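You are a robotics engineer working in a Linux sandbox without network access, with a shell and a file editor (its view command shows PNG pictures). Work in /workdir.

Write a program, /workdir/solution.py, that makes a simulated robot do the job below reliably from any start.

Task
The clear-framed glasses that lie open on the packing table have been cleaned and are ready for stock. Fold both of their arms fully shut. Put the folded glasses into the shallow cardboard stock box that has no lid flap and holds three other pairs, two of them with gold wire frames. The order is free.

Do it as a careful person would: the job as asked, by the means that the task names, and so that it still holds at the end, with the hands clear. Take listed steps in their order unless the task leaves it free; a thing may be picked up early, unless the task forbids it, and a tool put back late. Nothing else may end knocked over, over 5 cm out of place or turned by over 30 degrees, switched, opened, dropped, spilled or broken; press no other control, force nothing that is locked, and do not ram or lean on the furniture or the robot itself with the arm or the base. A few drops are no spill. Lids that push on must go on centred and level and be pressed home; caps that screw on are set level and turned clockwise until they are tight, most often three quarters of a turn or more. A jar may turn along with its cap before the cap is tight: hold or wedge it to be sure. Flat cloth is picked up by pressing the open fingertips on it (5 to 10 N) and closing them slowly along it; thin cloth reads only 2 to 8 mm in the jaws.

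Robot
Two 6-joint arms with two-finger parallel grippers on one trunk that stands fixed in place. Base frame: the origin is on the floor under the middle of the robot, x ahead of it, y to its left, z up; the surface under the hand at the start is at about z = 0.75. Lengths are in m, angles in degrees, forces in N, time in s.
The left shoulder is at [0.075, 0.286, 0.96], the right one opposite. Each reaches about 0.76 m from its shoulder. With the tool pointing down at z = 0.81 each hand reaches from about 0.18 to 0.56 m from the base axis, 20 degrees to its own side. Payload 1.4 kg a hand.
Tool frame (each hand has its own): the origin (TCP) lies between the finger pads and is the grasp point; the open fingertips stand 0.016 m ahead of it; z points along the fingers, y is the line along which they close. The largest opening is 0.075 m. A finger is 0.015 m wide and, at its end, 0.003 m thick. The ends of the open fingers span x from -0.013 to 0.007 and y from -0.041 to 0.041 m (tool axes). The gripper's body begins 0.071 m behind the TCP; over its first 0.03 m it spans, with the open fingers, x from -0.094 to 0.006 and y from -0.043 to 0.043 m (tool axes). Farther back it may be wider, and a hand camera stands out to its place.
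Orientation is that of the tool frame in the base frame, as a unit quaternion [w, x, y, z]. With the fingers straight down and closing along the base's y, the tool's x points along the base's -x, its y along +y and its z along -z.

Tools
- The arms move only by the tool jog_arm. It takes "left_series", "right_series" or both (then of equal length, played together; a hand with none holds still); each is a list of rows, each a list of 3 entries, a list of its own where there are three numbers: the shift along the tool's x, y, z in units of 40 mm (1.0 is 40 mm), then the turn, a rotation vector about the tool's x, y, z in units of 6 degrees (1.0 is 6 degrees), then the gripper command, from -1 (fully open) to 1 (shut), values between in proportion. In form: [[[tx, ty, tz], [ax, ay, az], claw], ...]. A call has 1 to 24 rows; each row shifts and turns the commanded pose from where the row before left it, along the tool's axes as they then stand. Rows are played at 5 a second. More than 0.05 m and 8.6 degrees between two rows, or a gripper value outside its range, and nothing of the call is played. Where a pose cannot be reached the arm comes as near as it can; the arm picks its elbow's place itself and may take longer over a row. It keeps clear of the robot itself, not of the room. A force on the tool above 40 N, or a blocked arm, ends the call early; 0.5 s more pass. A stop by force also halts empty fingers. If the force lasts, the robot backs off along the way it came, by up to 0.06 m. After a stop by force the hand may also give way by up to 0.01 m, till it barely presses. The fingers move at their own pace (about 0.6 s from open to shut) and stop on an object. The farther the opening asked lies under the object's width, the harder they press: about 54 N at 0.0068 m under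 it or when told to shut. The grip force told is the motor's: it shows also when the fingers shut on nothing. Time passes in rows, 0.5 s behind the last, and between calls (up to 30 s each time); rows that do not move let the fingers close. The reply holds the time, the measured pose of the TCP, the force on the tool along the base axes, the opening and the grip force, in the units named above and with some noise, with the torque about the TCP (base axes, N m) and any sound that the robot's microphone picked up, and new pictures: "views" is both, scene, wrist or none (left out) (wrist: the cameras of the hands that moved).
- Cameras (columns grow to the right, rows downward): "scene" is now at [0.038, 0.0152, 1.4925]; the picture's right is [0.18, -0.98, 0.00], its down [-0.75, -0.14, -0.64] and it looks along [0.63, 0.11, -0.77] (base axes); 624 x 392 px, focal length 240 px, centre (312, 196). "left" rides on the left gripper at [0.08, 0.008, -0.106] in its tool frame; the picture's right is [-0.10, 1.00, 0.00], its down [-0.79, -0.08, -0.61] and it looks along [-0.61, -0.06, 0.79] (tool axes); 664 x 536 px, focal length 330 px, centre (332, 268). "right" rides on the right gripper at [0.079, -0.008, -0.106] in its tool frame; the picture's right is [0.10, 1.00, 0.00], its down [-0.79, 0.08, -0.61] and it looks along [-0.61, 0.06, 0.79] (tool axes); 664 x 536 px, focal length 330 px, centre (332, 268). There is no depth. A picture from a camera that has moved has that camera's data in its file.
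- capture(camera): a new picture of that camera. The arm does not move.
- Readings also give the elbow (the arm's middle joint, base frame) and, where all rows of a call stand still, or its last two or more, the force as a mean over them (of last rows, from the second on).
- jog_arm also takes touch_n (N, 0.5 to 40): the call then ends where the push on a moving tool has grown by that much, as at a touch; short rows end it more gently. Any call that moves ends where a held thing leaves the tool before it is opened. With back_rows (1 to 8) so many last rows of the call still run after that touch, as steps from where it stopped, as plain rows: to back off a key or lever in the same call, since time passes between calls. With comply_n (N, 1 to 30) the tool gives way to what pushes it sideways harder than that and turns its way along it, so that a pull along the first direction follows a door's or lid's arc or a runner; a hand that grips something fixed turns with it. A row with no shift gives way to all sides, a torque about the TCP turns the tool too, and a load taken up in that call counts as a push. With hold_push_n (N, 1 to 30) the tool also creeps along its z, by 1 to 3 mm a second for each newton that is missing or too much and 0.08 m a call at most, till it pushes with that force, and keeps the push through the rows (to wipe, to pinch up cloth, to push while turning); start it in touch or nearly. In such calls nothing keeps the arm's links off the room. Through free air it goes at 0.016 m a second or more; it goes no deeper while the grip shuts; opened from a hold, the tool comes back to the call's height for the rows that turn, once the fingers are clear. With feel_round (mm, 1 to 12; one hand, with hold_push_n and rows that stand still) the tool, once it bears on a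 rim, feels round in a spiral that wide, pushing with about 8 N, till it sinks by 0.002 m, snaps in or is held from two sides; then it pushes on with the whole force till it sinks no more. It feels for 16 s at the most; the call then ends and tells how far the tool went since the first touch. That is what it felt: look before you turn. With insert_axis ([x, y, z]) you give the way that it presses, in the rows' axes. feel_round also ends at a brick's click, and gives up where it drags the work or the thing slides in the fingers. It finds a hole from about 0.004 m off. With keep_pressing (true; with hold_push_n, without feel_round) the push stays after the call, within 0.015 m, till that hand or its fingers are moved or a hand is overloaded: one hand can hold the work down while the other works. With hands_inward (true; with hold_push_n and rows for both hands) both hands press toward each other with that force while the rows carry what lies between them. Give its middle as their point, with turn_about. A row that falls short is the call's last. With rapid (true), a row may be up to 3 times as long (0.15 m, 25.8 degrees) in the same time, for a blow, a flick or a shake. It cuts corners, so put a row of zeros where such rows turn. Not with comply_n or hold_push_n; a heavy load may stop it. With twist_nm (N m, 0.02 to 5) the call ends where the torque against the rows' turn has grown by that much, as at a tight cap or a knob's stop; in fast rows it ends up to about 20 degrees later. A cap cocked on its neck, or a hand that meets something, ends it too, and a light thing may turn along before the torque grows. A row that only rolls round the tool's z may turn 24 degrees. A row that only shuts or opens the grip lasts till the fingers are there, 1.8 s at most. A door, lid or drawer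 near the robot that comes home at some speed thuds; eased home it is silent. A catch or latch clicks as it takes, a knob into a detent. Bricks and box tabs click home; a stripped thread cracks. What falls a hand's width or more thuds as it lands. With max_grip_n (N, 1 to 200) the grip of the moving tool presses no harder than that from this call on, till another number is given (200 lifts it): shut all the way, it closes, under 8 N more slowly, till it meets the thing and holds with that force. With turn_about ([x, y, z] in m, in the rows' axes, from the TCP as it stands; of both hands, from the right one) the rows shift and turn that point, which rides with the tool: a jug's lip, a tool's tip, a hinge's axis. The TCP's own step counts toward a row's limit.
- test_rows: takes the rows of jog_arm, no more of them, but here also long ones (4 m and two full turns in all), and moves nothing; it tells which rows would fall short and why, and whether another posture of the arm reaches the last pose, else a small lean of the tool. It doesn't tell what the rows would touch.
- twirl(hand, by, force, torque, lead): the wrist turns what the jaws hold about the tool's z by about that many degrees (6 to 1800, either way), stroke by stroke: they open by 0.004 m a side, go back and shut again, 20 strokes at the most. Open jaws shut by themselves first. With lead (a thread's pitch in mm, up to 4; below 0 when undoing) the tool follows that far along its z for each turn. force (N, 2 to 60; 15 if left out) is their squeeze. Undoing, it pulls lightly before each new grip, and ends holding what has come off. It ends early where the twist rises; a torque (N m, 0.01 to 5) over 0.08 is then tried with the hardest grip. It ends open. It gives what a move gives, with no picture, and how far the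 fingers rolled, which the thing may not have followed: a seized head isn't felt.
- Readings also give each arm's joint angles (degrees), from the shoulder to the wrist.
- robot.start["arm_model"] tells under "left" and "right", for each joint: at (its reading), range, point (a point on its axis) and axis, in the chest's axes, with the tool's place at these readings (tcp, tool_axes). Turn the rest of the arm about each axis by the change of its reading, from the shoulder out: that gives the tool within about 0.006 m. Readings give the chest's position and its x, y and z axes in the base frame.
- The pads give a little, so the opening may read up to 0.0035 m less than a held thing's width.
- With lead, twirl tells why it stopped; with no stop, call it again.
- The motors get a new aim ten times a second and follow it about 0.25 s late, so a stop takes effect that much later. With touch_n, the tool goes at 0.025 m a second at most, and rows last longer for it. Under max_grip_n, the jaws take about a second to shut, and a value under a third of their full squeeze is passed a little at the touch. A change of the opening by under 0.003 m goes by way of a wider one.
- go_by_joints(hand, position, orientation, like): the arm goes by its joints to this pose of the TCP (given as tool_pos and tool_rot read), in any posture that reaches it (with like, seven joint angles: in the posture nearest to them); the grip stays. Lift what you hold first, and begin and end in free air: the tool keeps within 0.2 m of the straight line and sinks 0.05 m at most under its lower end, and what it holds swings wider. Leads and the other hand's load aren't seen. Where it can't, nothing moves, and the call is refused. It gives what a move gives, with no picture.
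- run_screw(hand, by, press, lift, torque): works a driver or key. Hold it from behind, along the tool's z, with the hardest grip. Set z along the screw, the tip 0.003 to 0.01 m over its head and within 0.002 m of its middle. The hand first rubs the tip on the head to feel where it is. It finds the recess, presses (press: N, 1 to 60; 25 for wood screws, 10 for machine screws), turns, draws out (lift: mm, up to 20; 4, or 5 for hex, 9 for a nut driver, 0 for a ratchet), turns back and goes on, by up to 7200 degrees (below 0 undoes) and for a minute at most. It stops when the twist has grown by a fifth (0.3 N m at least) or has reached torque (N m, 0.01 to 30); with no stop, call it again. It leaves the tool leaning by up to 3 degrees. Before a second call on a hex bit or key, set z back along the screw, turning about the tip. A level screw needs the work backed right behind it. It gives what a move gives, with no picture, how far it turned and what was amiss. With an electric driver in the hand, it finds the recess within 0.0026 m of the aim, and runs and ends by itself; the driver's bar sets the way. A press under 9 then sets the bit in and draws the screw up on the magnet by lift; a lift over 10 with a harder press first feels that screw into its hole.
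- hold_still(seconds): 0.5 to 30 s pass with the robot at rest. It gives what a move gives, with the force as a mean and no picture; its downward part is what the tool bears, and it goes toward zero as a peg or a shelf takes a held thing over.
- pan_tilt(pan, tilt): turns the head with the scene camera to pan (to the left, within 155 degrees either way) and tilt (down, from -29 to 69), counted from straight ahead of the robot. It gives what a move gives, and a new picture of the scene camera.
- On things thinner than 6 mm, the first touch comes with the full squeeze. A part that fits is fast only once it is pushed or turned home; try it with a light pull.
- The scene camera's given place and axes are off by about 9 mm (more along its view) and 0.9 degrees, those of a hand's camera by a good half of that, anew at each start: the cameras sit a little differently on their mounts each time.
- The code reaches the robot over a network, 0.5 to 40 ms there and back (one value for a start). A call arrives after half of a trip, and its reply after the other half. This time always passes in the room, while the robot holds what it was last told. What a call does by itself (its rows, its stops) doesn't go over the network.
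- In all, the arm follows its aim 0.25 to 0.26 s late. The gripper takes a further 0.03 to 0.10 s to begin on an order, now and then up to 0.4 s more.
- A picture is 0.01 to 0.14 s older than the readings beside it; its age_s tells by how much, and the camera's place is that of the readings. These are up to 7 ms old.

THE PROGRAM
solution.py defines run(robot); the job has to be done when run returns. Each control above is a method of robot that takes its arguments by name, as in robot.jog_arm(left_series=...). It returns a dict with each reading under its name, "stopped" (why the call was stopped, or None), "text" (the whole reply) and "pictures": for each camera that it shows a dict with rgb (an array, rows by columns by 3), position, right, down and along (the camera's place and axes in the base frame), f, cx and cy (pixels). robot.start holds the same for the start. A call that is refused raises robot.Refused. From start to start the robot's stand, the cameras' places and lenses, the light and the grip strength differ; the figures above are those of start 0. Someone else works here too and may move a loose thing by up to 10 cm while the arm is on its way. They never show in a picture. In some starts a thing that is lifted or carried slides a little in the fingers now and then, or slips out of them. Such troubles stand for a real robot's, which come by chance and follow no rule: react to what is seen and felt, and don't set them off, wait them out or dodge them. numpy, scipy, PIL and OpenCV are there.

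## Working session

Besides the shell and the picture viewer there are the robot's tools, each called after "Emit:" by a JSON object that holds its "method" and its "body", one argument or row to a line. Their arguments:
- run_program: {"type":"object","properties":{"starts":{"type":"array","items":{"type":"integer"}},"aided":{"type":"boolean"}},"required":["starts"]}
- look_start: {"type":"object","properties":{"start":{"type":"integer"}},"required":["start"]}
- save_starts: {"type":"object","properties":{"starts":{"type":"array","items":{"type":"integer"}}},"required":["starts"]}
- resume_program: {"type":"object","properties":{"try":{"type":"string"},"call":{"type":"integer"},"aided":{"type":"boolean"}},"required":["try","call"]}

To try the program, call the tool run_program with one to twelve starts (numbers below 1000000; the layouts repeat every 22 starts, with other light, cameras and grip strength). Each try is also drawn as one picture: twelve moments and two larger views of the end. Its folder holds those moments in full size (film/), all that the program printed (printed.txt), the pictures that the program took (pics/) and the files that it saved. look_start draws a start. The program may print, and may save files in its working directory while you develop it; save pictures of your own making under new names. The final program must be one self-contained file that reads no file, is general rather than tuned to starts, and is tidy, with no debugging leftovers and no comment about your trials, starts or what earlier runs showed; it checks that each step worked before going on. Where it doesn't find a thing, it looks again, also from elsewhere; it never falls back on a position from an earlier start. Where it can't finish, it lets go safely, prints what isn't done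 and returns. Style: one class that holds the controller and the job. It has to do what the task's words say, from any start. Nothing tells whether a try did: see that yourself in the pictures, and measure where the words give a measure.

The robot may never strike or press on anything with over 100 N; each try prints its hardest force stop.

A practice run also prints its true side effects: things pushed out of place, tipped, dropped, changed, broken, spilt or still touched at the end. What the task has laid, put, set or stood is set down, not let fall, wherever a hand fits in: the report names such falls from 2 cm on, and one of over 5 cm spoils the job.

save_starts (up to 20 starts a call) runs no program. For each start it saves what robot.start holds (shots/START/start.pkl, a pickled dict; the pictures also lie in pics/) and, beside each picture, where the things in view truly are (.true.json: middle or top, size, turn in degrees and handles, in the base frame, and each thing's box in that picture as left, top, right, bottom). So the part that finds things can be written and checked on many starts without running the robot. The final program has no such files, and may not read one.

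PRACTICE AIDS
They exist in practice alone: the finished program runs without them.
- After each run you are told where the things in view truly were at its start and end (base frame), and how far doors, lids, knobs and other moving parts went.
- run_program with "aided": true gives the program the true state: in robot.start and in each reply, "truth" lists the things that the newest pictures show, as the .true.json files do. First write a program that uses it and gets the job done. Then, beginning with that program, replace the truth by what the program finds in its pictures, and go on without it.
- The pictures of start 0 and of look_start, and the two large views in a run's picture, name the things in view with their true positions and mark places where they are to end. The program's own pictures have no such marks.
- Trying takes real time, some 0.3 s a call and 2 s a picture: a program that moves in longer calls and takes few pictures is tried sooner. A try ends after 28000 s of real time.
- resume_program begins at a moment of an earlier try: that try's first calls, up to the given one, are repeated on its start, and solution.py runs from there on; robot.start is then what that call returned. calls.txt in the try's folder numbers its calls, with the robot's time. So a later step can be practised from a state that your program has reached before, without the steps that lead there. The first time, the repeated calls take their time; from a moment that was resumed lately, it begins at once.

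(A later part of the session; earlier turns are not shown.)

```bash
cd /workdir && cat src/d_job.py; cat dev/dbg.py dev/e7.py dev/mock.py dev/l.sh dev/m.sh
```

```text
    def note(self, camera, seen, tag):
        pass

    def park(self, *hands):
        """Take the hands up and aside, out of the scene camera's way."""
        self.play({hand: self.swing(hand, Pose(np.array([0.36, 0.40 * SIDE_OF[hand], 1.12]), pointing(15, 62)))
                   for hand in hands})

    def prepare(self):
        """Park the hands and calibrate their cameras, trying other backgrounds where the fingers do not stand out."""
        self.opening = dict.fromkeys(HANDS, JAW_SPAN)
        self.park(*HANDS)
        for hand in HANDS:
            for yaw, lean in ((15, 62), (30, 75), (0, 50), (-10, 80), (45, 60)):
                pose = Pose(self.aim[hand].p, pointing(yaw * SIDE_OF[hand] if yaw != 15 else yaw, lean))
                if self.bend(hand, pose):
                    self.play({hand: self.swing(hand, pose)})
                    if self.calibrate(hand, self.look(hand)):
                        break
        self.park(*HANDS)

    # ---------------------------------------------------------------- finding things

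    def spot_box(self, camera):
        """The stock box in the scene camera's picture, or None."""
        starts = search_box(camera, grid([0.6, 0.1, TABLE_Z], 0.32, 0.008), range(-135, 45, 6))
        box, support = max((fit_box(camera, pose, (0.003, 1.0)) for pose in starts), key=lambda fit: fit[1])
        self.note(camera, (box, support), "scene box")
        return level(box) if support > 0.6 else None

    def spot_glasses(self, camera, box):
        """The glasses on the table in the scene camera's picture, or None."""
        places = grid([0.52, 0.0, TABLE_Z], 0.4, 0.005)
        near = np.min([np.linalg.norm(places - self.shoulder(hand), axis=1) for hand in HANDS], axis=0) < 0.72
        places = places[near & (places[:, 0] > 0.25) & (box_distance(box, places) > 0.005)]
        sightings = []
        for face, folds in ((0, np.zeros(2)), (0, SHUT), (1, SHUT), (-1, SHUT)):
            trials = trials_on_table(resting(face, folds), places, range(0, 360, 8))
            sightings.append(match_glasses(camera, trials, folds, (0.003, 3.0, 20.0 if face == 0 else 4.0)))
        glasses = max(sightings, key=lambda seen: seen.score)
        self.note(camera, glasses, "scene " + str([round(s.score) for s in sightings]))
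        return glasses if glasses.support[0] > 0.7 else None

    def survey(self):
        """Look over the table, in other directions too if need be. Returns the picture, the box and the glasses or None."""
        box = None
        for pan, tilt in ((0, 54), (-25, 50), (25, 50)):
            self.robot.pan_tilt(pan=pan, tilt=tilt)
            camera = self.look("scene")
            box = box or self.spot_box(camera)
            glasses = box and self.spot_glasses(camera, box)
            if glasses:
                break
        if box is None:
            raise Trouble("the stock box is not to be seen")
        return camera, box, glasses

    def find(self, hand, glasses):
        """Find the glasses on the table with a hand's camera, near where they are thought to be."""
        camera, face = self.look(hand), facing(glasses.pose)
        yaws = azimuth(glasses.pose.R[:, 0]) + np.arange(-16, 17, 4)
        trials = trials_on_table(resting(face, glasses.folds), grid([*glasses.pose.p[:2], TABLE_Z], 0.06, 0.003), yaws)
        glasses = match_glasses(camera, trials, glasses.folds, (0.012, 5.0, 4.0 if face else 8.0))
        self.note(camera, glasses, hand)
        if glasses.support[0] < 0.7:
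            raise Trouble("the glasses are not where they were")
        return glasses

    def track(self, hand, glasses, slack, spread):
        """Measure the glasses anew with a hand's camera that has moved a little."""
        camera = self.look(hand)
        seen = match_glasses(camera, trials_near(camera, glasses.pose, slack), glasses.folds, spread)
        self.note(camera, seen, hand)
        if seen.support[0] < 0.6:
            raise Trouble(f"the {hand} camera has lost the glasses")
        return seen

    def track_box(self, box, slack):
        """Measure the box with the left camera, searching within `slack` of where it is thought to be."""
        camera = self.look("left")
        starts = [box] + search_box(camera, grid([*box.p[:2], TABLE_Z], slack, 0.005), azimuth(box.R[:, 0]) + np.arange(-20, 21, 5))
        box, support = max((fit_box(camera, pose, (0.015, 3.0)) for pose in starts), key=lambda fit: fit[1])
        self.note(camera, (box, support), "left box")
        if support < 0.5:
            raise Trouble("the left camera has lost the box")
        return box

    def work_spot(self, camera, box, near):
        """A place of bare table close by, in easy reach of both hands and clear of the box.
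        It is turned so that open arms would point at the left shoulder."""
        colour = cv2.medianBlur(camera.rgb, 9).astype(np.float32)
        bare = ((colour.max(axis=2) < 140) & (np.ptp(colour, axis=2) < 0.3 * colour.max(axis=2) + 4)).astype(np.float32)

        def cost(spot):
            clutter = 1 - sample(bare, project(camera, apply(spot, grid([0, 0.02, 0], 0.08, 0.02))), 0).mean()
            crowding = max(0.0, 0.12 - box_distance(box, apply(spot, grid([0, 0.07, 0], 0.08, 0.02))).min())
            return np.linalg.norm(spot.p - near) + clutter + 5 * crowding

        return min((Pose(self.shoulder("left") + reach * heading(bearing), turn(UP, bearing + 90))
                    for reach in (0.5, 0.525, 0.55) for bearing in range(-64, -30, 3)), key=cost)

    # ---------------------------------------------------------------- holding the glasses

    def easiest(self, hand, grips, pose):
        """The first of these grips that the arm has in easy reach with the glasses at this pose, else the best."""
        bends = [min(self.bend(hand, *[compose(pose, above(grip, facing(pose), height)) for height in (0, 0.07)]), 48.0)
                 for grip in grips]
        if max(bends, default=0) < 28:
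            raise Trouble(f"the glasses are out of the {hand} hand's reach")
        return grips[int(np.argmax(bends))]

    def take(self, hand, glasses, grips):
        """Come down on the glasses under the hand's camera, grip them in one of these ways and lift them."""
        face = facing(glasses.pose)
        self.opening[hand] = 0.068 if face else 0.03
        self.play({hand: self.swing(hand, compose(glasses.pose, above(self.easiest(hand, grips, glasses.pose), face, 0.08)))})
        glasses = self.find(hand, glasses)
        grip = self.easiest(hand, grips, glasses.pose)
        for height, spread in ((0.055, 0.012), (0.024, 0.005), (0.006, 0.003)):
            self.guide(hand, compose(glasses.pose, above(grip, face, height)))
            glasses = self.track(hand, glasses, 0.012, (spread, 500 * spread, 4.0))
        self.guide(hand, compose(glasses.pose, grip))
        self.table[hand] = glasses.pose.p[2] - resting(face, glasses.folds).p[2]
        place = compose(inverse(self.tool(hand)), glasses.pose).p
        self.held = glasses._replace(pose=Pose(np.array([place[0], inverse(grip).p[1], place[2]]), grip.R.T))
        self.holder, self.grip_width, self.safe_place = hand, 0.046 if face else 0.004, glasses.pose
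        self.jaws(hand, 0.0, GRIP_FORCE)
        self.carry(shifted(self.check_hold().pose, 0.014 * UP))
        return self.check_hold()

    def gripping(self):
        return 0.35 * self.grip_width < self.reply[self.holder + "_width"] < self.grip_width + 0.008

    def check_hold(self, folds=None, doubt=3.0):
        """Make sure that the glasses are in the fingers, and follow them if they have slid. Returns them as seen."""
        hand, camera = self.holder, self.look(self.holder)
        if not self.gripping():
            raise Trouble(f"the glasses are not in the {hand} hand")
        folds, spread = self.held.folds if folds is None else folds, (0.002, 2.0, doubt)
        pose = compose(camera.tool, self.held.pose)
        seen = match_glasses(camera, [(pose.R, pose.p[None])], folds, spread)
        self.note(camera, seen, hand)
        if seen.support[0] < 0.8:
            slid = match_glasses(camera, trials_in_grip(camera.tool, self.held.pose), folds, spread)
            self.note(camera, slid, hand + " slid")
            if slid.support[0] > seen.support[0] + 0.15 and slid.score > seen.score:
                seen, pose = slid, slid.pose
        if seen.support[0] < 0.5:
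            raise Trouble(f"the {hand} camera has lost the glasses")
        self.held = seen._replace(pose=compose(inverse(camera.tool), pose))
        return seen._replace(pose=pose)

    def carry(self, *poses, step=0.015):
        self.guide(self.holder, *[compose(pose, inverse(self.held.pose)) for pose in poses], step=step, tolerance=0.0025)

    def put_down(self, pose, check_at=0.015):
        """Lower the held glasses to this pose, the last bit yielding to what they meet, and let go."""
        self.carry(shifted(pose, check_at * UP))
        self.check_hold()
        self.carry(shifted(pose, 0.005 * UP), step=0.008)
        lowered = compose(pose, inverse(self.held.pose))
        self.lead(self.holder, self.plan(self.holder, self.tool(self.holder), [lowered], 0.003)[1])
        self.let_go()

    def let_go(self):
        """Open the fingers a little and draw them off the glasses."""
        hand, self.holder = self.holder, None
        self.jaws(hand, self.reply[hand + "_width"] + 0.016, GRIP_FORCE)
        back = UP if self.grip_width > 0.02 else compose(self.tool(hand), self.held.pose).R[:, 2]
        self.move(hand, shifted(self.aim[hand], 0.05 * back), shifted(self.aim[hand], 0.05 * back + 0.025 * UP), step=0.012)

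    # ---------------------------------------------------------------- folding

    def fold_arm(self, side):
        """Push one arm shut with the left fingertips while the right hand holds the frame."""
        k = (side + 1) // 2
        glasses = self.check_hold()
        at = glasses.folds[k] - 18
        self.move("left", compose(glasses.pose, STANDBY), compose(glasses.pose, shifted(pusher(side, at), [0, 0.04, 0.06])), step=0.03)
        glasses = self.track("left", glasses, 0.036, (0.012, 5.0, 3.0))
        for height in (0.045, 0.0):
            self.guide("left", compose(glasses.pose, shifted(pusher(side, at), [0, 0, height])))
            glasses = self.track("left", glasses, 0.012, (0.008, 4.0, 3.0))
        lag = 0.0
        for goal in (40, 70, SHUT[k] - 4, SHUT[k] + 2, SHUT[k] + 3):
            if goal < self.held.folds[k] + 2 or self.held.folds[k] > SHUT[k] - 2.5:
                continue
            aim = goal + lag
            self.guide("left", *[compose(glasses.pose, pusher(side, fold)) for fold in np.r_[np.arange(at, aim, 7)[1:], aim]],
                       tolerance=0.003)
            at, folds = aim, self.held.folds.copy()
            folds[k] = min(goal, SHUT[k])
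            folds = self.check_hold(folds, 8.0).folds
            lag = np.clip(at - folds[k], -5, 10)
            if at - folds[k] > 20:
                raise Trouble("the fingers have missed an arm of the glasses")
        self.move("left", *[compose(glasses.pose, shifted(pusher(side, at), away)) for away in ([0, 0.025, 0], [0, 0.07, 0.04])], step=0.015)

    def fold(self, spot):
        """Fold the right arm, which lies under the other, and then the left one."""
        self.carry(compose(spot, FOLDING))
        self.safe_place = compose(spot, resting(0, self.held.folds))
        self.opening["left"] = 0.0
        self.play({"left": self.swing("left", compose(compose(spot, FOLDING), STANDBY))})
        for side in (1, -1, 1, -1):
            if self.check_hold(doubt=6.0).folds[(side + 1) // 2] < SHUT[(side + 1) // 2] - 4:
                self.fold_arm(side)
        self.move("left", shifted(self.aim["left"], spot.R @ [0, 0.04, 0.04]))
        self.park("left")
        if (self.check_hold(doubt=6.0).folds < SHUT - 4).any():
            raise Trouble("the arms of the glasses are not fully shut")

    def lay_flat(self, spot):
        """Stand the held, folded glasses on the table and nudge them over onto their arms, lenses up."""
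        standing = resting(0, SHUT)
        foot = Pose(spot.p, turn(UP, azimuth(spot.p - self.shoulder("right")) + 95))
        self.carry(shifted(compose(foot, standing), 0.022 * UP), step=0.02)
        self.put_down(compose(foot, standing))
        self.opening["right"] = 0.066
        self.move("right", compose(foot, toppler(-0.03, 0.09)))
        glasses = self.find("right", self.held._replace(pose=compose(foot, standing)))
        for height in (0.06, 0.03, None):
            foot = Pose(glasses.pose.p - standing.p, turn(UP, azimuth(glasses.pose.R[:, 0])))
            if height:
                self.guide("right", compose(foot, toppler(-0.03, height)))
                glasses = self.track("right", glasses, 0.012, (0.005, 3.0, 3.0))
        if (glasses.folds < SHUT - 4).any():
            raise Trouble("the arms of the glasses are not fully shut")
        self.folded = True
        self.guide("right", compose(foot, toppler(-0.015, 0.026)))
        self.guide("right", compose(foot, toppler(0.036, 0.027)), step=0.005, tolerance=0.005)
        self.move("right", shifted(self.aim["right"], 0.07 * UP))
        self.park("right")

    # ---------------------------------------------------------------- stowing

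    def berth(self, box, face, end, back=0.0, up=0.0):
        """Where the glasses go: lengthwise over the lenses of the pairs in the box, where they tip none of them."""
        along, across = np.sign(apply(inverse(box), self.shoulder("left"))[:2])
        thickness = 0.02 if face > 0 else 0.004
        place = np.array([(BERTH[0] + back) * along, BERTH[1] * across, STOCK_HEIGHT + thickness + up])
        return compose(compose(box, Pose(place, turn(UP, 90 + 90 * along))), inverse(lying(face, end)))

    def stow(self, glasses, box):
        """Take the flat-lying glasses by the rim of a lens and lay them into the box."""
        face = facing(glasses.pose)
        grips = [clasping(lean, end, face) for lean in (32, 38, 44, 50) for end in (1, -1) if self.bend(
            "left", *[compose(self.berth(box, face, end, 0, up), clasping(lean, end, face)) for up in (0, 0.05)]) > 45]
        glasses = self.take("left", glasses, grips)
        end = np.sign(inverse(self.held.pose).p[0])
        self.carry(Pose(np.r_[glasses.pose.p[:2], self.berth(box, face, end, 0, 0.06).p[2]], glasses.pose.R))
        for slack in (0.12, 0.04, 0.04):
            self.check_hold()
            self.carry(self.berth(box, face, end, 0.08, 0.06), step=0.02)
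            before, box = box, self.track_box(box, slack)
            if np.linalg.norm(box.p - before.p) < 0.012:
                break
        self.check_hold()
        self.carry(self.berth(box, face, end, 0.01, 0.05))
        box = self.track_box(box, 0.005)
        self.put_down(self.berth(box, face, end), 0.03)
        return box

    def inspect(self, box):
        """Look into the box with the left camera. Are the glasses lying in it?"""
        along = np.sign(apply(inverse(box), self.shoulder("left"))[0])
        self.opening["left"] = JAW_SPAN
        for lean, back in itertools.product((25, 35, 45), (0.05, 0.08)):
            view = compose(box, Pose(np.array([back * along, 0, 0.15]), pointing(90 + 90 * along, lean)))
            if self.bend("left", view) > 35:
                self.play({"left": self.swing("left", view)})
                box = self.track_box(box, 0.03)
                camera = self.look("left")
                seen = match_glasses(camera, trials_in_box(box), SHUT, (0.008, 8.0, 4.0))
                self.note(camera, seen, "inspect")
                self.park("left")
                return seen.support[0] > 0.7
        return False

    # ---------------------------------------------------------------- the job

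    def advance(self):
        """Do the next step that the state of things calls for. Returns whether the job is done."""
        camera, box, glasses = self.survey()
        if glasses is None:
            if self.folded and self.inspect(box):
                return True
            raise Trouble("the glasses are not to be seen")
        if facing(glasses.pose):
            return self.inspect(self.stow(glasses, box))
        spot = self.work_spot(camera, box, glasses.pose.p)
        self.take("right", glasses, [pinching(lean) for lean in (15, 20, 25, 30)])
        spot = Pose(np.r_[spot.p[:2], self.table["right"]], spot.R)
        self.fold(spot)
        self.lay_flat(spot)
        return False

    def retreat(self, hand):
        """Take the load off a hand, draw it back along its fingers and park it."""
        now = self.tool(hand)
        if now.p[2] < 1.0:
            clear = shifted(now, -0.05 * now.R[:, 2])
            self.move(hand, now, clear, shifted(clear, 0.04 * UP), step=0.012)
        self.park(hand)

    def recover(self):
        """After trouble: set down what is still held, where it last stood, and park the hands."""
        for hand in sorted(HANDS, key=lambda hand: hand == self.holder):
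            try:
                if hand == self.holder and self.gripping():
                    now = compose(self.tool(hand), self.held.pose)
                    height = max(now.p[2], self.safe_place.p[2] + (0.1 if hand == "left" else 0.02))
                    self.carry(*[Pose(np.r_[pose.p[:2], height], pose.R) for pose in (now, self.safe_place)])
                    self.carry(shifted(self.safe_place, 0.004 * UP))
            except Trouble as trouble:
                print(f"While setting the glasses down: {trouble}.")
            try:
                if hand == self.holder:
                    self.let_go()
                self.retreat(hand)
            except Trouble as trouble:
                print(f"While drawing back: {trouble}.")

    def run(self):
        for step in [self.prepare] + [self.advance] * 10:
            try:
                if step():
                    print("The glasses are folded and lie in the stock box.")
                    return
            except Trouble as trouble:
                print(f"Trouble: {trouble}.")
                self.recover()
        print("Not done: the glasses are " + ("folded, but " if self.folded else "not folded and ") + "not seen in the stock box.")


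import pickle, traceback
np.set_printoptions(precision=4, suppress=True, linewidth=170)


class Dev(Job):
    verbose = True
    def __init__(self, robot):
        super().__init__(robot)
        self.n = 0; self.truth = robot.start.get("truth")
        cap = robot.capture
        class R:
            def __getattr__(_, k): return getattr(robot, k)
            def capture(_, **kw):
                o = cap(**kw); self.truth = o.get("truth"); return o
        self.robot = R()

    def look(self, name):
        cam = super().look(name); self.n += 1
        c = (*cam[:5], None if cam.tool is None else tuple(cam.tool), cam.opening)
        pickle.dump((name, c, {k: v for k, v in self.reply.items() if k != "pictures"}, self.truth), open(f"v{self.n:02d}.pkl", "wb"))
        return cam

    def tr(self):
        if not self.truth: return ""
        g = [t for t in self.truth if t["name"] == "clear glasses"]
        out = [f"G{t['centre']} y{t['yaw']} t{t['tilt']}" for t in g]
        for n in ("left temple arm", "right temple arm"):
            c = [t for t in self.truth if t["name"] == n and g and 0.06 < np.linalg.norm(np.array(t["pivot"]) - g[0]["centre"]) < 0.075]
            if c: out.append(f"{n[0]}={c[0]['now']}")
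        return " ".join(out)

    def draw(self, cam, pts, tag):
        im = cam.rgb[:, :, ::-1].copy()
        for u, v in zip(project(cam, pts), visible(cam, pts)):
            cv2.circle(im, tuple(np.round(np.clip(u, -999, 999) * 8).astype(int)), 6, (0, 0, 255) if v else (255, 100, 0), -1, cv2.LINE_AA, 3)
        cv2.putText(im, f"{self.n} {tag}", (5, 20), 0, .6, (0, 255, 255), 2)
        cv2.imwrite(f"o{self.n:02d}.png", im)

    def calibrate(self, hand, cam):
        ok = super().calibrate(hand, cam); self.say(f"[{self.n}] calib {hand} {ok} {self.mount[hand].p}"); return ok

    def note(self, cam, s, tag):
        if len(s) == 2:
            self.draw(cam, apply(s[0], np.vstack([f + BOX_HEIGHT * UP - w * o for o, f in box_walls() for w in (0, BOX_WALL)])), tag)
            tb = [t["top"] for t in self.truth or [] if t["name"] == "left stock box" and "top" in t]
            return self.say(f"[{self.n}] {tag} p{s[0].p} yaw {azimuth(s[0].R[:,0]):.1f} z{s[0].R[:,2].round(2)} sup {s[1]:.2f} | {tb}")
        self.draw(cam, apply(s.pose, wire(s.folds)[0]), tag)
        self.say(f"[{self.n}] t{self.reply['t']} {tag} p{s.pose.p} yaw {azimuth(s.pose.R[:,0]):.1f} z{s.pose.R[:,2].round(2)} folds{s.folds.round(1)} sup{s.support.round(2)} {s.score:.0f} | {self.tr()}")

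    def say(self, text):
        open("log.txt", "a").write(text + "\n")

    def state(self, h, goal=None, tag=""):
        goal = goal or self.aim[h]; t = self.tool(h)
        self.say(f"   {tag} {h} p{t.p} err{(1e3*(t.p-goal.p)).round(1)} {np.degrees(rotvec(t.R@goal.R.T)).round(1)} lead{(1e3*(self.aim[h].p-goal.p)).round(0)} F{self.reply[h+'_force']} w{self.reply[h+'_width']} g{self.reply[h+'_grasp_force']} {self.reply['stopped'] or ''}")

    def guide(self, hand, *w, **k):
        try: super().guide(hand, *w, **k)
        finally: self.state(hand, w[-1])

    def jaws(self, hand, *a, **k):
        r = super().jaws(hand, *a, **k); self.state(hand, tag="jaws"); return r


def _move(self, hand, *w, **k):
    try: Job.move(self, hand, *w, **k)
    finally:
        t = self.tool(hand)
        open("moves.txt", "a").write(f"n{self.n} t{self.reply['t']} {hand} aim{self.aim[hand].p} tool{t.p} d{(1e3*(t.p-self.aim[hand].p)).round(1)} rot{np.degrees(rotvec(t.R@self.aim[hand].R.T)).round(1)} F{self.reply[hand+'_force']} q{self.joints(hand)}\n")
Dev.move = _move


def _recover(self):
    self.say("!! " + traceback.format_exc().strip().split("\n")[-1]); Job.recover(self)
Dev.recover = _recover


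def run(robot):
    j = Dev(robot)
    try: go(j)
    except Exception: j.say(traceback.format_exc()); print(traceback.format_exc()[-300:])

def go(j):
    j.run()
import sys,pickle,glob
exec(''.join(open(f).read() for f in sorted(glob.glob('/workdir/src/*.py'))))
np.set_printoptions(precision=3,suppress=True,linewidth=170)
class _R: pass
def mock(s=0):
    r=_R(); r.start=pickle.load(open(f'/workdir/shots/{s}/start.pkl','rb')); return Job(r)
def load(run,i):
    n,c,r,t=pickle.load(open(glob.glob(f'/workdir/runs/{run}*')[0]+f'/v{i:02d}.pkl','rb'))
    if len(c)==5:
        tool=None
        if n!='scene':
            w,x,y,z=r[n+'_tool_rot']; tool=Pose(np.array(r[n+'_tool_pos']),Rotation.from_quat([x,y,z,w]).as_matrix())
        c=(*c,tool,r.get(n+'_width',0))
    elif c[5] is not None: c=(*c[:5],Pose(*c[5]),c[6])
    return Camera(*c),t
#!/bin/bash
# l.sh RUN from [to]: compact log from view number on
f=$(ls -d /workdir/runs/$1* | head -1)/log.txt
awk -v a=$2 -v b=${3:-999} '{ if (match($0,/^\[[0-9]+\]/)) n=substr($0,2,RLENGTH-2)+0; if (n>=a && n<=b) print }' $f | sed 's/  */ /g; s/\[ /[/g; s/ \]/]/g' | cut -c1-200
#!/bin/bash
# m.sh RUN ids [cols] [scale]
python3 /workdir/dev/mont.py $(ls -d /workdir/runs/$1* | head -1) $2 ${3:-4} 0,0,664,536 && python3 -c "
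import cv2; im=cv2.imread('/workdir/tmp/a.png'); cv2.imwrite('/workdir/tmp/a.png',cv2.resize(im,None,fx=${4:-.6},fy=${4:-.6},interpolation=cv2.INTER_AREA))"
```

```bash
cd /workdir && cat src/*.py dev/dbg.py dev/e7.py > solution.py && python3 -c "import solution" && nproc
```

```text
2
```

Emit:
{"method": "run_program", "body": {
  "starts": [0,1,2,3],
  "aided": true
}}

```text
start 0: the program ran to its end; ended at 222 s after 201 calls; force stops 0; side effects: none; picture: runs/022_start0/film.png
truly, at the start (base frame, m): right temple arm middle [0.559, -0.068, 0.758], turned to 0.5 degrees (shut 88.0, open 0.0); left temple arm middle [0.477, -0.164, 0.757], turned to 4.0 degrees (shut 85.0, open 0.0); clear glasses middle [0.568, -0.16, 0.773], turned -129.0 degrees; left stock box top [0.694, 0.086, 0.753], turned -135.0 degrees; gold wire glasses middle [0.636, 0.144, 0.766], turned -133.0 degrees
truly, at the end (base frame, m): right temple arm middle [0.669, 0.061, 0.778], turned to 87.7 degrees (shut 88.0, open 0.0); left temple arm middle [0.676, 0.055, 0.773], turned to 85.0 degrees (shut 85.0, open 0.0); clear glasses middle [0.665, 0.051, 0.781], turned -50.0 degrees; left stock box top [0.693, 0.086, 0.753], turned -135.0 degrees; clear plastic bag middle [0.458, -0.55, 0.758], its own corners [[0.398, -0.456, 0.759], [0.348, -0.533, 0.762], [0.523, -0.647, 0.753], [0.573, -0.57, 0.759]], 100% lying open; clear plastic bag middle [0.477, -0.529, 0.753], its own corners [[0.426, -0.429, 0.755], [0.369, -0.5, 0.751], [0.532, -0.633, 0.751], [0.589, -0.561, 0.755]], 100% lying open; clear plastic bag middle [0.461, -0.551, 0.755], its own corners [[0.386, -0.468, 0.754], [0.351, -0.551, 0.764], [0.54, -0.637, 0.753], [0.578,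 -0.553, 0.759]], 100% lying open; clear plastic bag middle [0.483, -0.578, 0.761], its own corners [[0.4, -0.505, 0.761], [0.373, -0.592, 0.765], [0.571, -0.655, 0.761], [0.599, -0.567, 0.762]], 100% lying open; black mailer pile middle [0.364, -0.64, 0.758], turned -142.0 degrees
truly, parts that move: right temple arm turns from 88 (shut) to 0 (open) degrees: 0.5 at the start, 0.5 to 87.7 on the way, 87.7 at the end; left temple arm turns from 85 (shut) to 0 (open) degrees: 4 at the start, 4 to 85 on the way, 85 at the end; right temple arm turns from 88 (shut) to 0 (open) degrees: 0.5 at the start, 0.5 to 0.5 on the way, 0.5 at the end; corner tab turns from 0 (shut) to 90 (open) degrees: 0 at the start, 0 to 0 on the way, 0 at the end; corner tab turns from 0 (shut) to 90 (open) degrees: 5 at the start, 0 to 5 on the way, 5 at the end; box front wall turns from 0 (shut) to 90 (open) degrees: 0 at the start, 0 to 0 on the way, 0 at the end; box near end wall turns from 0 (shut) to 90 (open) degrees: 3 at the start, 0 to 3 on the way, 3 at the end; box front wall turns from 0 (shut) to 90 (open) degrees: -0 at the start, -0 to -0 on the way, -0 at the end
The glasses are folded and lie in the stock box.

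start 1: the program ran to its end; ended at 369 s after 326 calls; force stops 0; side effects: none; picture: runs/022_start1/film.png
truly, at the start (base frame, m): right temple arm middle [0.559, 0.003, 0.758], turned to 0.5 degrees (shut 88.0, open 0.0); left temple arm middle [0.477, -0.093, 0.757], turned to 4.0 degrees (shut 85.0, open 0.0); clear glasses middle [0.568, -0.089, 0.773], turned -130.0 degrees; left stock box top [0.694, 0.156, 0.753], turned -135.0 degrees; clear plastic bag middle [0.477, -0.458, 0.753], its own corners [[0.426, -0.358, 0.755], [0.368, -0.429, 0.751], [0.531, -0.562, 0.751], [0.589, -0.491, 0.755]], 100% lying open
truly, at the end (base frame, m): right temple arm middle [0.656, 0.149, 0.78], turned to 87.7 degrees (shut 88.0, open 0.0); left temple arm middle [0.665, 0.144, 0.774], turned to 85.0 degrees (shut 85.0, open 0.0); clear glasses middle [0.653, 0.139, 0.782], turned -45.0 degrees; left stock box top [0.694, 0.156, 0.753], turned -135.0 degrees; clear plastic bag middle [0.458, -0.479, 0.758], its own corners [[0.398, -0.385, 0.759], [0.348, -0.462, 0.762], [0.523, -0.576, 0.753], [0.573, -0.5, 0.759]], 100% lying open; clear plastic bag middle [0.461, -0.48, 0.755], its own corners [[0.386, -0.397, 0.754], [0.351, -0.481, 0.764], [0.54, -0.566, 0.753], [0.578, -0.482, 0.759]], 100% lying open; clear plastic bag middle [0.477, -0.458, 0.753], its own corners [[0.426, -0.358, 0.755], [0.368, -0.429, 0.751], [0.531, -0.562, 0.751], [0.589, -0.491, 0.755]], 100% lying open; clear plastic bag middle [0.483, -0.508, 0.761], its own corners [[0.399, -0.434, 0.761], [0.372, -0.521, 0.765], [0.571, -0.584, 0.761], [0.599, -0.497, 0.762]], 100% lying open; black mailer pile middle [0.364, -0.569, 0.758], turned -142.0 degrees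; black mailer bag middle [0.323, -0.61, 0.77], its own corners [[0.292, -0.441, 0.77], [0.174, -0.525, 0.771], [0.359, -0.786, 0.77], [0.477, -0.702, 0.771]], 100% lying open; black mailer bag middle [0.321, -0.607, 0.767], its own corners [[0.282, -0.44, 0.767], [0.168, -0.529, 0.767], [0.365, -0.781, 0.767], [0.479, -0.692, 0.768]], 100% lying open; black lens cloth middle [0.62, -0.411, 0.754], its own corners [[0.607, -0.321, 0.752], [0.628, -0.398, 0.753], [0.624, -0.494, 0.769], [0.628, -0.417, 0.753]], 73% lying open
truly, parts that move: right temple arm turns from 88 (shut) to 0 (open) degrees: 0.5 at the start, 0.5 to 87.7 on the way, 87.7 at the end; left temple arm turns from 85 (shut) to 0 (open) degrees: 4 at the start, 4 to 85 on the way, 85 at the end; right temple arm turns from 88 (shut) to 0 (open) degrees: 0.5 at the start, 0.5 to 0.5 on the way, 0.5 at the end; corner tab turns from 0 (shut) to 90 (open) degrees: 0 at the start, 0 to 0 on the way, 0 at the end; corner tab turns from 0 (shut) to 90 (open) degrees: 5 at the start, 0 to 5 on the way, 5 at the end; box near end wall turns from 0 (shut) to 90 (open) degrees: 3 at the start, 0 to 3 on the way, 0 at the end; box front wall turns from 0 (shut) to 90 (open) degrees: 0 at the start, 0 to 0 on the way, 0 at the end; box front wall turns from 0 (shut) to 90 (open) degrees: -0 at the start, -0 to -0 on the way, -0 at the end
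Trouble: a move was stopped (stopped in row 3 (left hand): the held thing left the tool; the commanded pose is now the measured one).
The glasses are folded and lie in the stock box.

start 2: the program ran to its end; ended at 258 s after 228 calls; force stops 0; side effects: clear glasses was let fall 4 cm into its place; picture: runs/022_start2/film.png
truly, at the start (base frame, m): right temple arm middle [0.489, 0.003, 0.758], turned to 0.5 degrees (shut 88.0, open 0.0); left temple arm middle [0.406, -0.093, 0.757], turned to 4.0 degrees (shut 85.0, open 0.0); clear glasses middle [0.498, -0.089, 0.773], turned -129.0 degrees; left stock box top [0.623, 0.156, 0.753], turned -135.0 degrees; gold wire glasses middle [0.565, 0.214, 0.766], turned -133.0 degrees; left temple arm middle [0.57, 0.204, 0.755], turned to 85.0 degrees (shut 85.0, open 0.0); right temple arm middle [0.576, 0.212, 0.761], turned to 87.6 degrees (shut 88.0, open 0.0); gold pilot sunglasses middle [0.615, 0.165, 0.766], turned -137.0 degrees; left stock box middle [0.623, 0.156, 0.779], turned -135.0 degrees; clear plastic bag middle [0.406, -0.458, 0.753], its own corners [[0.356, -0.358, 0.755], [0.298, -0.429, 0.751], [0.461, -0.562, 0.751], [0.519, -0.491, 0.755]], 100% lying open; clear plastic bag middle [0.388, -0.479, 0.758], its own corners [[0.327, -0.385, 0.759], [0.277, -0.462, 0.762], [0.452, -0.576, 0.753], [0.503, -0.5, 0.759]], 100% lying open; clear plastic bag middle [0.39, -0.48, 0.755], its own corners [[0.316, -0.397, 0.754], [0.28, -0.48, 0.764], [0.47, -0.566, 0.753], [0.507, -0.482, 0.759]], 100% lying open; cutting mat middle [0.597, -0.335, 0.751], turned -135.0 degrees; black lens cloth middle [0.55, -0.411, 0.754], its own corners [[0.536, -0.321, 0.752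], [0.557, -0.398, 0.753], [0.553, -0.494, 0.769], [0.558, -0.417, 0.753]], 73% lying open; brown oval glasses middle [0.664, 0.115, 0.766], turned -135.0 degrees; clear plastic bag middle [0.412, -0.508, 0.761], its own corners [[0.329, -0.434, 0.761], [0.302, -0.521, 0.765], [0.501, -0.584, 0.761], [0.529, -0.497, 0.762]], 100% lying open
truly, at the end (base frame, m): right temple arm middle [0.561, 0.155, 0.777], turned to 87.7 degrees (shut 88.0, open 0.0); left temple arm middle [0.569, 0.149, 0.771], turned to 85.0 degrees (shut 85.0, open 0.0); clear glasses middle [0.558, 0.144, 0.78], turned -44.0 degrees; left stock box top [0.623, 0.156, 0.753], turned -135.0 degrees; clear plastic bag middle [0.388, -0.479, 0.758], its own corners [[0.327, -0.385, 0.759], [0.277, -0.462, 0.762], [0.452, -0.576, 0.753], [0.503, -0.5, 0.759]], 100% lying open; clear plastic bag middle [0.406, -0.458, 0.753], its own corners [[0.356, -0.358, 0.755], [0.298, -0.429, 0.751], [0.461, -0.562, 0.751], [0.519, -0.491, 0.755]], 100% lying open; clear plastic bag middle [0.39, -0.48, 0.755], its own corners [[0.316, -0.397, 0.754], [0.28, -0.48, 0.764], [0.47, -0.566, 0.753], [0.507, -0.482, 0.759]], 100% lying open; clear plastic bag middle [0.412, -0.508, 0.761], its own corners [[0.329, -0.434, 0.761], [0.302, -0.521, 0.765], [0.501, -0.584, 0.761], [0.529, -0.497, 0.762]], 100% lying open; black lens cloth middle [0.55, -0.411, 0.754], its own corners [[0.536, -0.321, 0.752], [0.557, -0.398, 0.753], [0.553, -0.494, 0.769], [0.558, -0.417, 0.753]], 73% lying open; black mailer pile middle [0.294, -0.569, 0.758], turned -142.0 degrees; black mailer bag middle [0.252, -0.61, 0.77], its own corners [[0.221, -0.441, 0.77], [0.103, -0.525, 0.771], [0.288, -0.786, 0.77], [0.406, -0.702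, 0.771]], 100% lying open; black mailer bag middle [0.25, -0.607, 0.767], its own corners [[0.211, -0.44, 0.767], [0.097, -0.529, 0.767], [0.294, -0.781, 0.767], [0.408, -0.691, 0.768]], 100% lying open; cutting mat middle [0.597, -0.335, 0.751], turned -135.0 degrees; pink square glasses middle [0.583, -0.571, 0.768], turned -135.0 degrees; right stock box flap middle [0.677, -0.549, 0.841], turned to -3.0 degrees (shut 90.0, open 0.0)
truly, parts that move: right temple arm turns from 88 (shut) to 0 (open) degrees: 0.5 at the start, 0.5 to 0.5 on the way, 0.5 at the end; left temple arm turns from 85 (shut) to 0 (open) degrees: 4 at the start, 4 to 4 on the way, 4 at the end; left temple arm turns from 85 (shut) to 0 (open) degrees: 85 at the start, 85 to 85 on the way, 85 at the end; right temple arm turns from 88 (shut) to 0 (open) degrees: 87.6 at the start, 87.6 to 87.6 on the way, 87.6 at the end; left temple arm turns from 85 (shut) to 0 (open) degrees: 4 at the start, 4 to 85 on the way, 85 at the end; right stock box flap turns from 90 (shut) to 0 (open) degrees: -3 at the start, -3 to -3 on the way, -3 at the end; right temple arm turns from 88 (shut) to 0 (open) degrees: 87.7 at the start, 87.7 to 87.7 on the way, 87.7 at the end; corner tab turns from 0 (shut) to 90 (open) degrees: 0 at the start, 0 to 0 on the way, 0 at the end
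Trouble: something holds the right hand back.
The glasses are folded and lie in the stock box.

start 3: the program ran to its end; ended at 232 s after 223 calls; force stops 0; side effects: none; picture: runs/022_start3/film.png
truly, at the start (base frame, m): right temple arm middle [0.524, -0.032, 0.758], turned to 0.5 degrees (shut 88.0, open 0.0); left temple arm middle [0.442, -0.129, 0.757], turned to 4.0 degrees (shut 85.0, open 0.0); clear glasses middle [0.533, -0.124, 0.773], turned -129.0 degrees; left stock box top [0.658, 0.121, 0.753], turned -135.0 degrees; gold wire glasses middle [0.601, 0.179, 0.766], turned -133.0 degrees; left temple arm middle [0.605, 0.169, 0.755], turned to 85.0 degrees (shut 85.0, open 0.0); clear plastic bag middle [0.441, -0.494, 0.753], its own corners [[0.391, -0.394, 0.755], [0.333, -0.465, 0.751], [0.496, -0.597, 0.751], [0.554, -0.526, 0.755]], 100% lying open; right temple arm middle [0.612, 0.176, 0.761], turned to 87.6 degrees (shut 88.0, open 0.0); clear plastic bag middle [0.423, -0.514, 0.758], its own corners [[0.362, -0.42, 0.759], [0.313, -0.497, 0.762], [0.488, -0.612, 0.753], [0.538, -0.535, 0.759]], 100% lying open; clear plastic bag middle [0.426, -0.515, 0.755], its own corners [[0.351, -0.432, 0.754], [0.315, -0.516, 0.764], [0.505, -0.601, 0.753], [0.543, -0.518, 0.759]], 100% lying open
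truly, at the end (base frame, m): right temple arm middle [0.62, 0.117, 0.78], turned to 87.6 degrees (shut 88.0, open 0.0); left temple arm middle [0.628, 0.112, 0.774], turned to 85.0 degrees (shut 85.0, open 0.0); clear glasses middle [0.617, 0.107, 0.782], turned -44.0 degrees; left stock box top [0.658, 0.121, 0.753], turned -135.0 degrees; clear plastic bag middle [0.423, -0.514, 0.758], its own corners [[0.362, -0.42, 0.759], [0.313, -0.497, 0.762], [0.488, -0.612, 0.753], [0.538, -0.535, 0.759]], 100% lying open; clear plastic bag middle [0.441, -0.494, 0.753], its own corners [[0.391, -0.394, 0.755], [0.333, -0.465, 0.751], [0.496, -0.597, 0.751], [0.554, -0.526, 0.755]], 100% lying open; clear plastic bag middle [0.426, -0.515, 0.755], its own corners [[0.351, -0.432, 0.754], [0.315, -0.516, 0.764], [0.505, -0.601, 0.753], [0.543, -0.518, 0.759]], 100% lying open; clear plastic bag middle [0.448, -0.543, 0.761], its own corners [[0.364, -0.469, 0.761], [0.337, -0.557, 0.765], [0.536, -0.619, 0.761], [0.564, -0.532, 0.762]], 100% lying open; black lens cloth middle [0.585, -0.446, 0.754], its own corners [[0.572, -0.356, 0.752], [0.592, -0.434, 0.753], [0.589, -0.529, 0.769], [0.593, -0.453, 0.753]], 73% lying open; black mailer pile middle [0.329, -0.604, 0.758], turned -142.0 degrees; black mailer bag middle [0.288, -0.646, 0.77], its own corners [[0.257, -0.476, 0.77], [0.139, -0.56, 0.771], [0.324, -0.821, 0.77], [0.442, -0.737, 0.771]], 100% lying open; black mailer bag middle [0.286, -0.643, 0.767], its own corners [[0.246, -0.475, 0.767], [0.132, -0.564, 0.767], [0.33, -0.816, 0.767], [0.444, -0.727, 0.768]], 100% lying open
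truly, parts that move: right temple arm turns from 88 (shut) to 0 (open) degrees: 0.5 at the start, 0.5 to 0.5 on the way, 0.5 at the end; left temple arm turns from 85 (shut) to 0 (open) degrees: 4 at the start, 4 to 4 on the way, 4 at the end; left temple arm turns from 85 (shut) to 0 (open) degrees: 85 at the start, 85 to 85 on the way, 85 at the end; right temple arm turns from 88 (shut) to 0 (open) degrees: 87.6 at the start, 87.6 to 87.6 on the way, 87.6 at the end; right temple arm turns from 88 (shut) to 0 (open) degrees: 0.5 at the start, 0.5 to 87.6 on the way, 87.6 at the end; left temple arm turns from 85 (shut) to 0 (open) degrees: 4 at the start, 4 to 85 on the way, 85 at the end; corner tab turns from 0 (shut) to 90 (open) degrees: 0 at the start, 0 to 0 on the way, 0 at the end; corner tab turns from 0 (shut) to 90 (open) degrees: 5 at the start, 0 to 5 on the way, 5 at the end
The glasses are folded and lie in the stock box.
```

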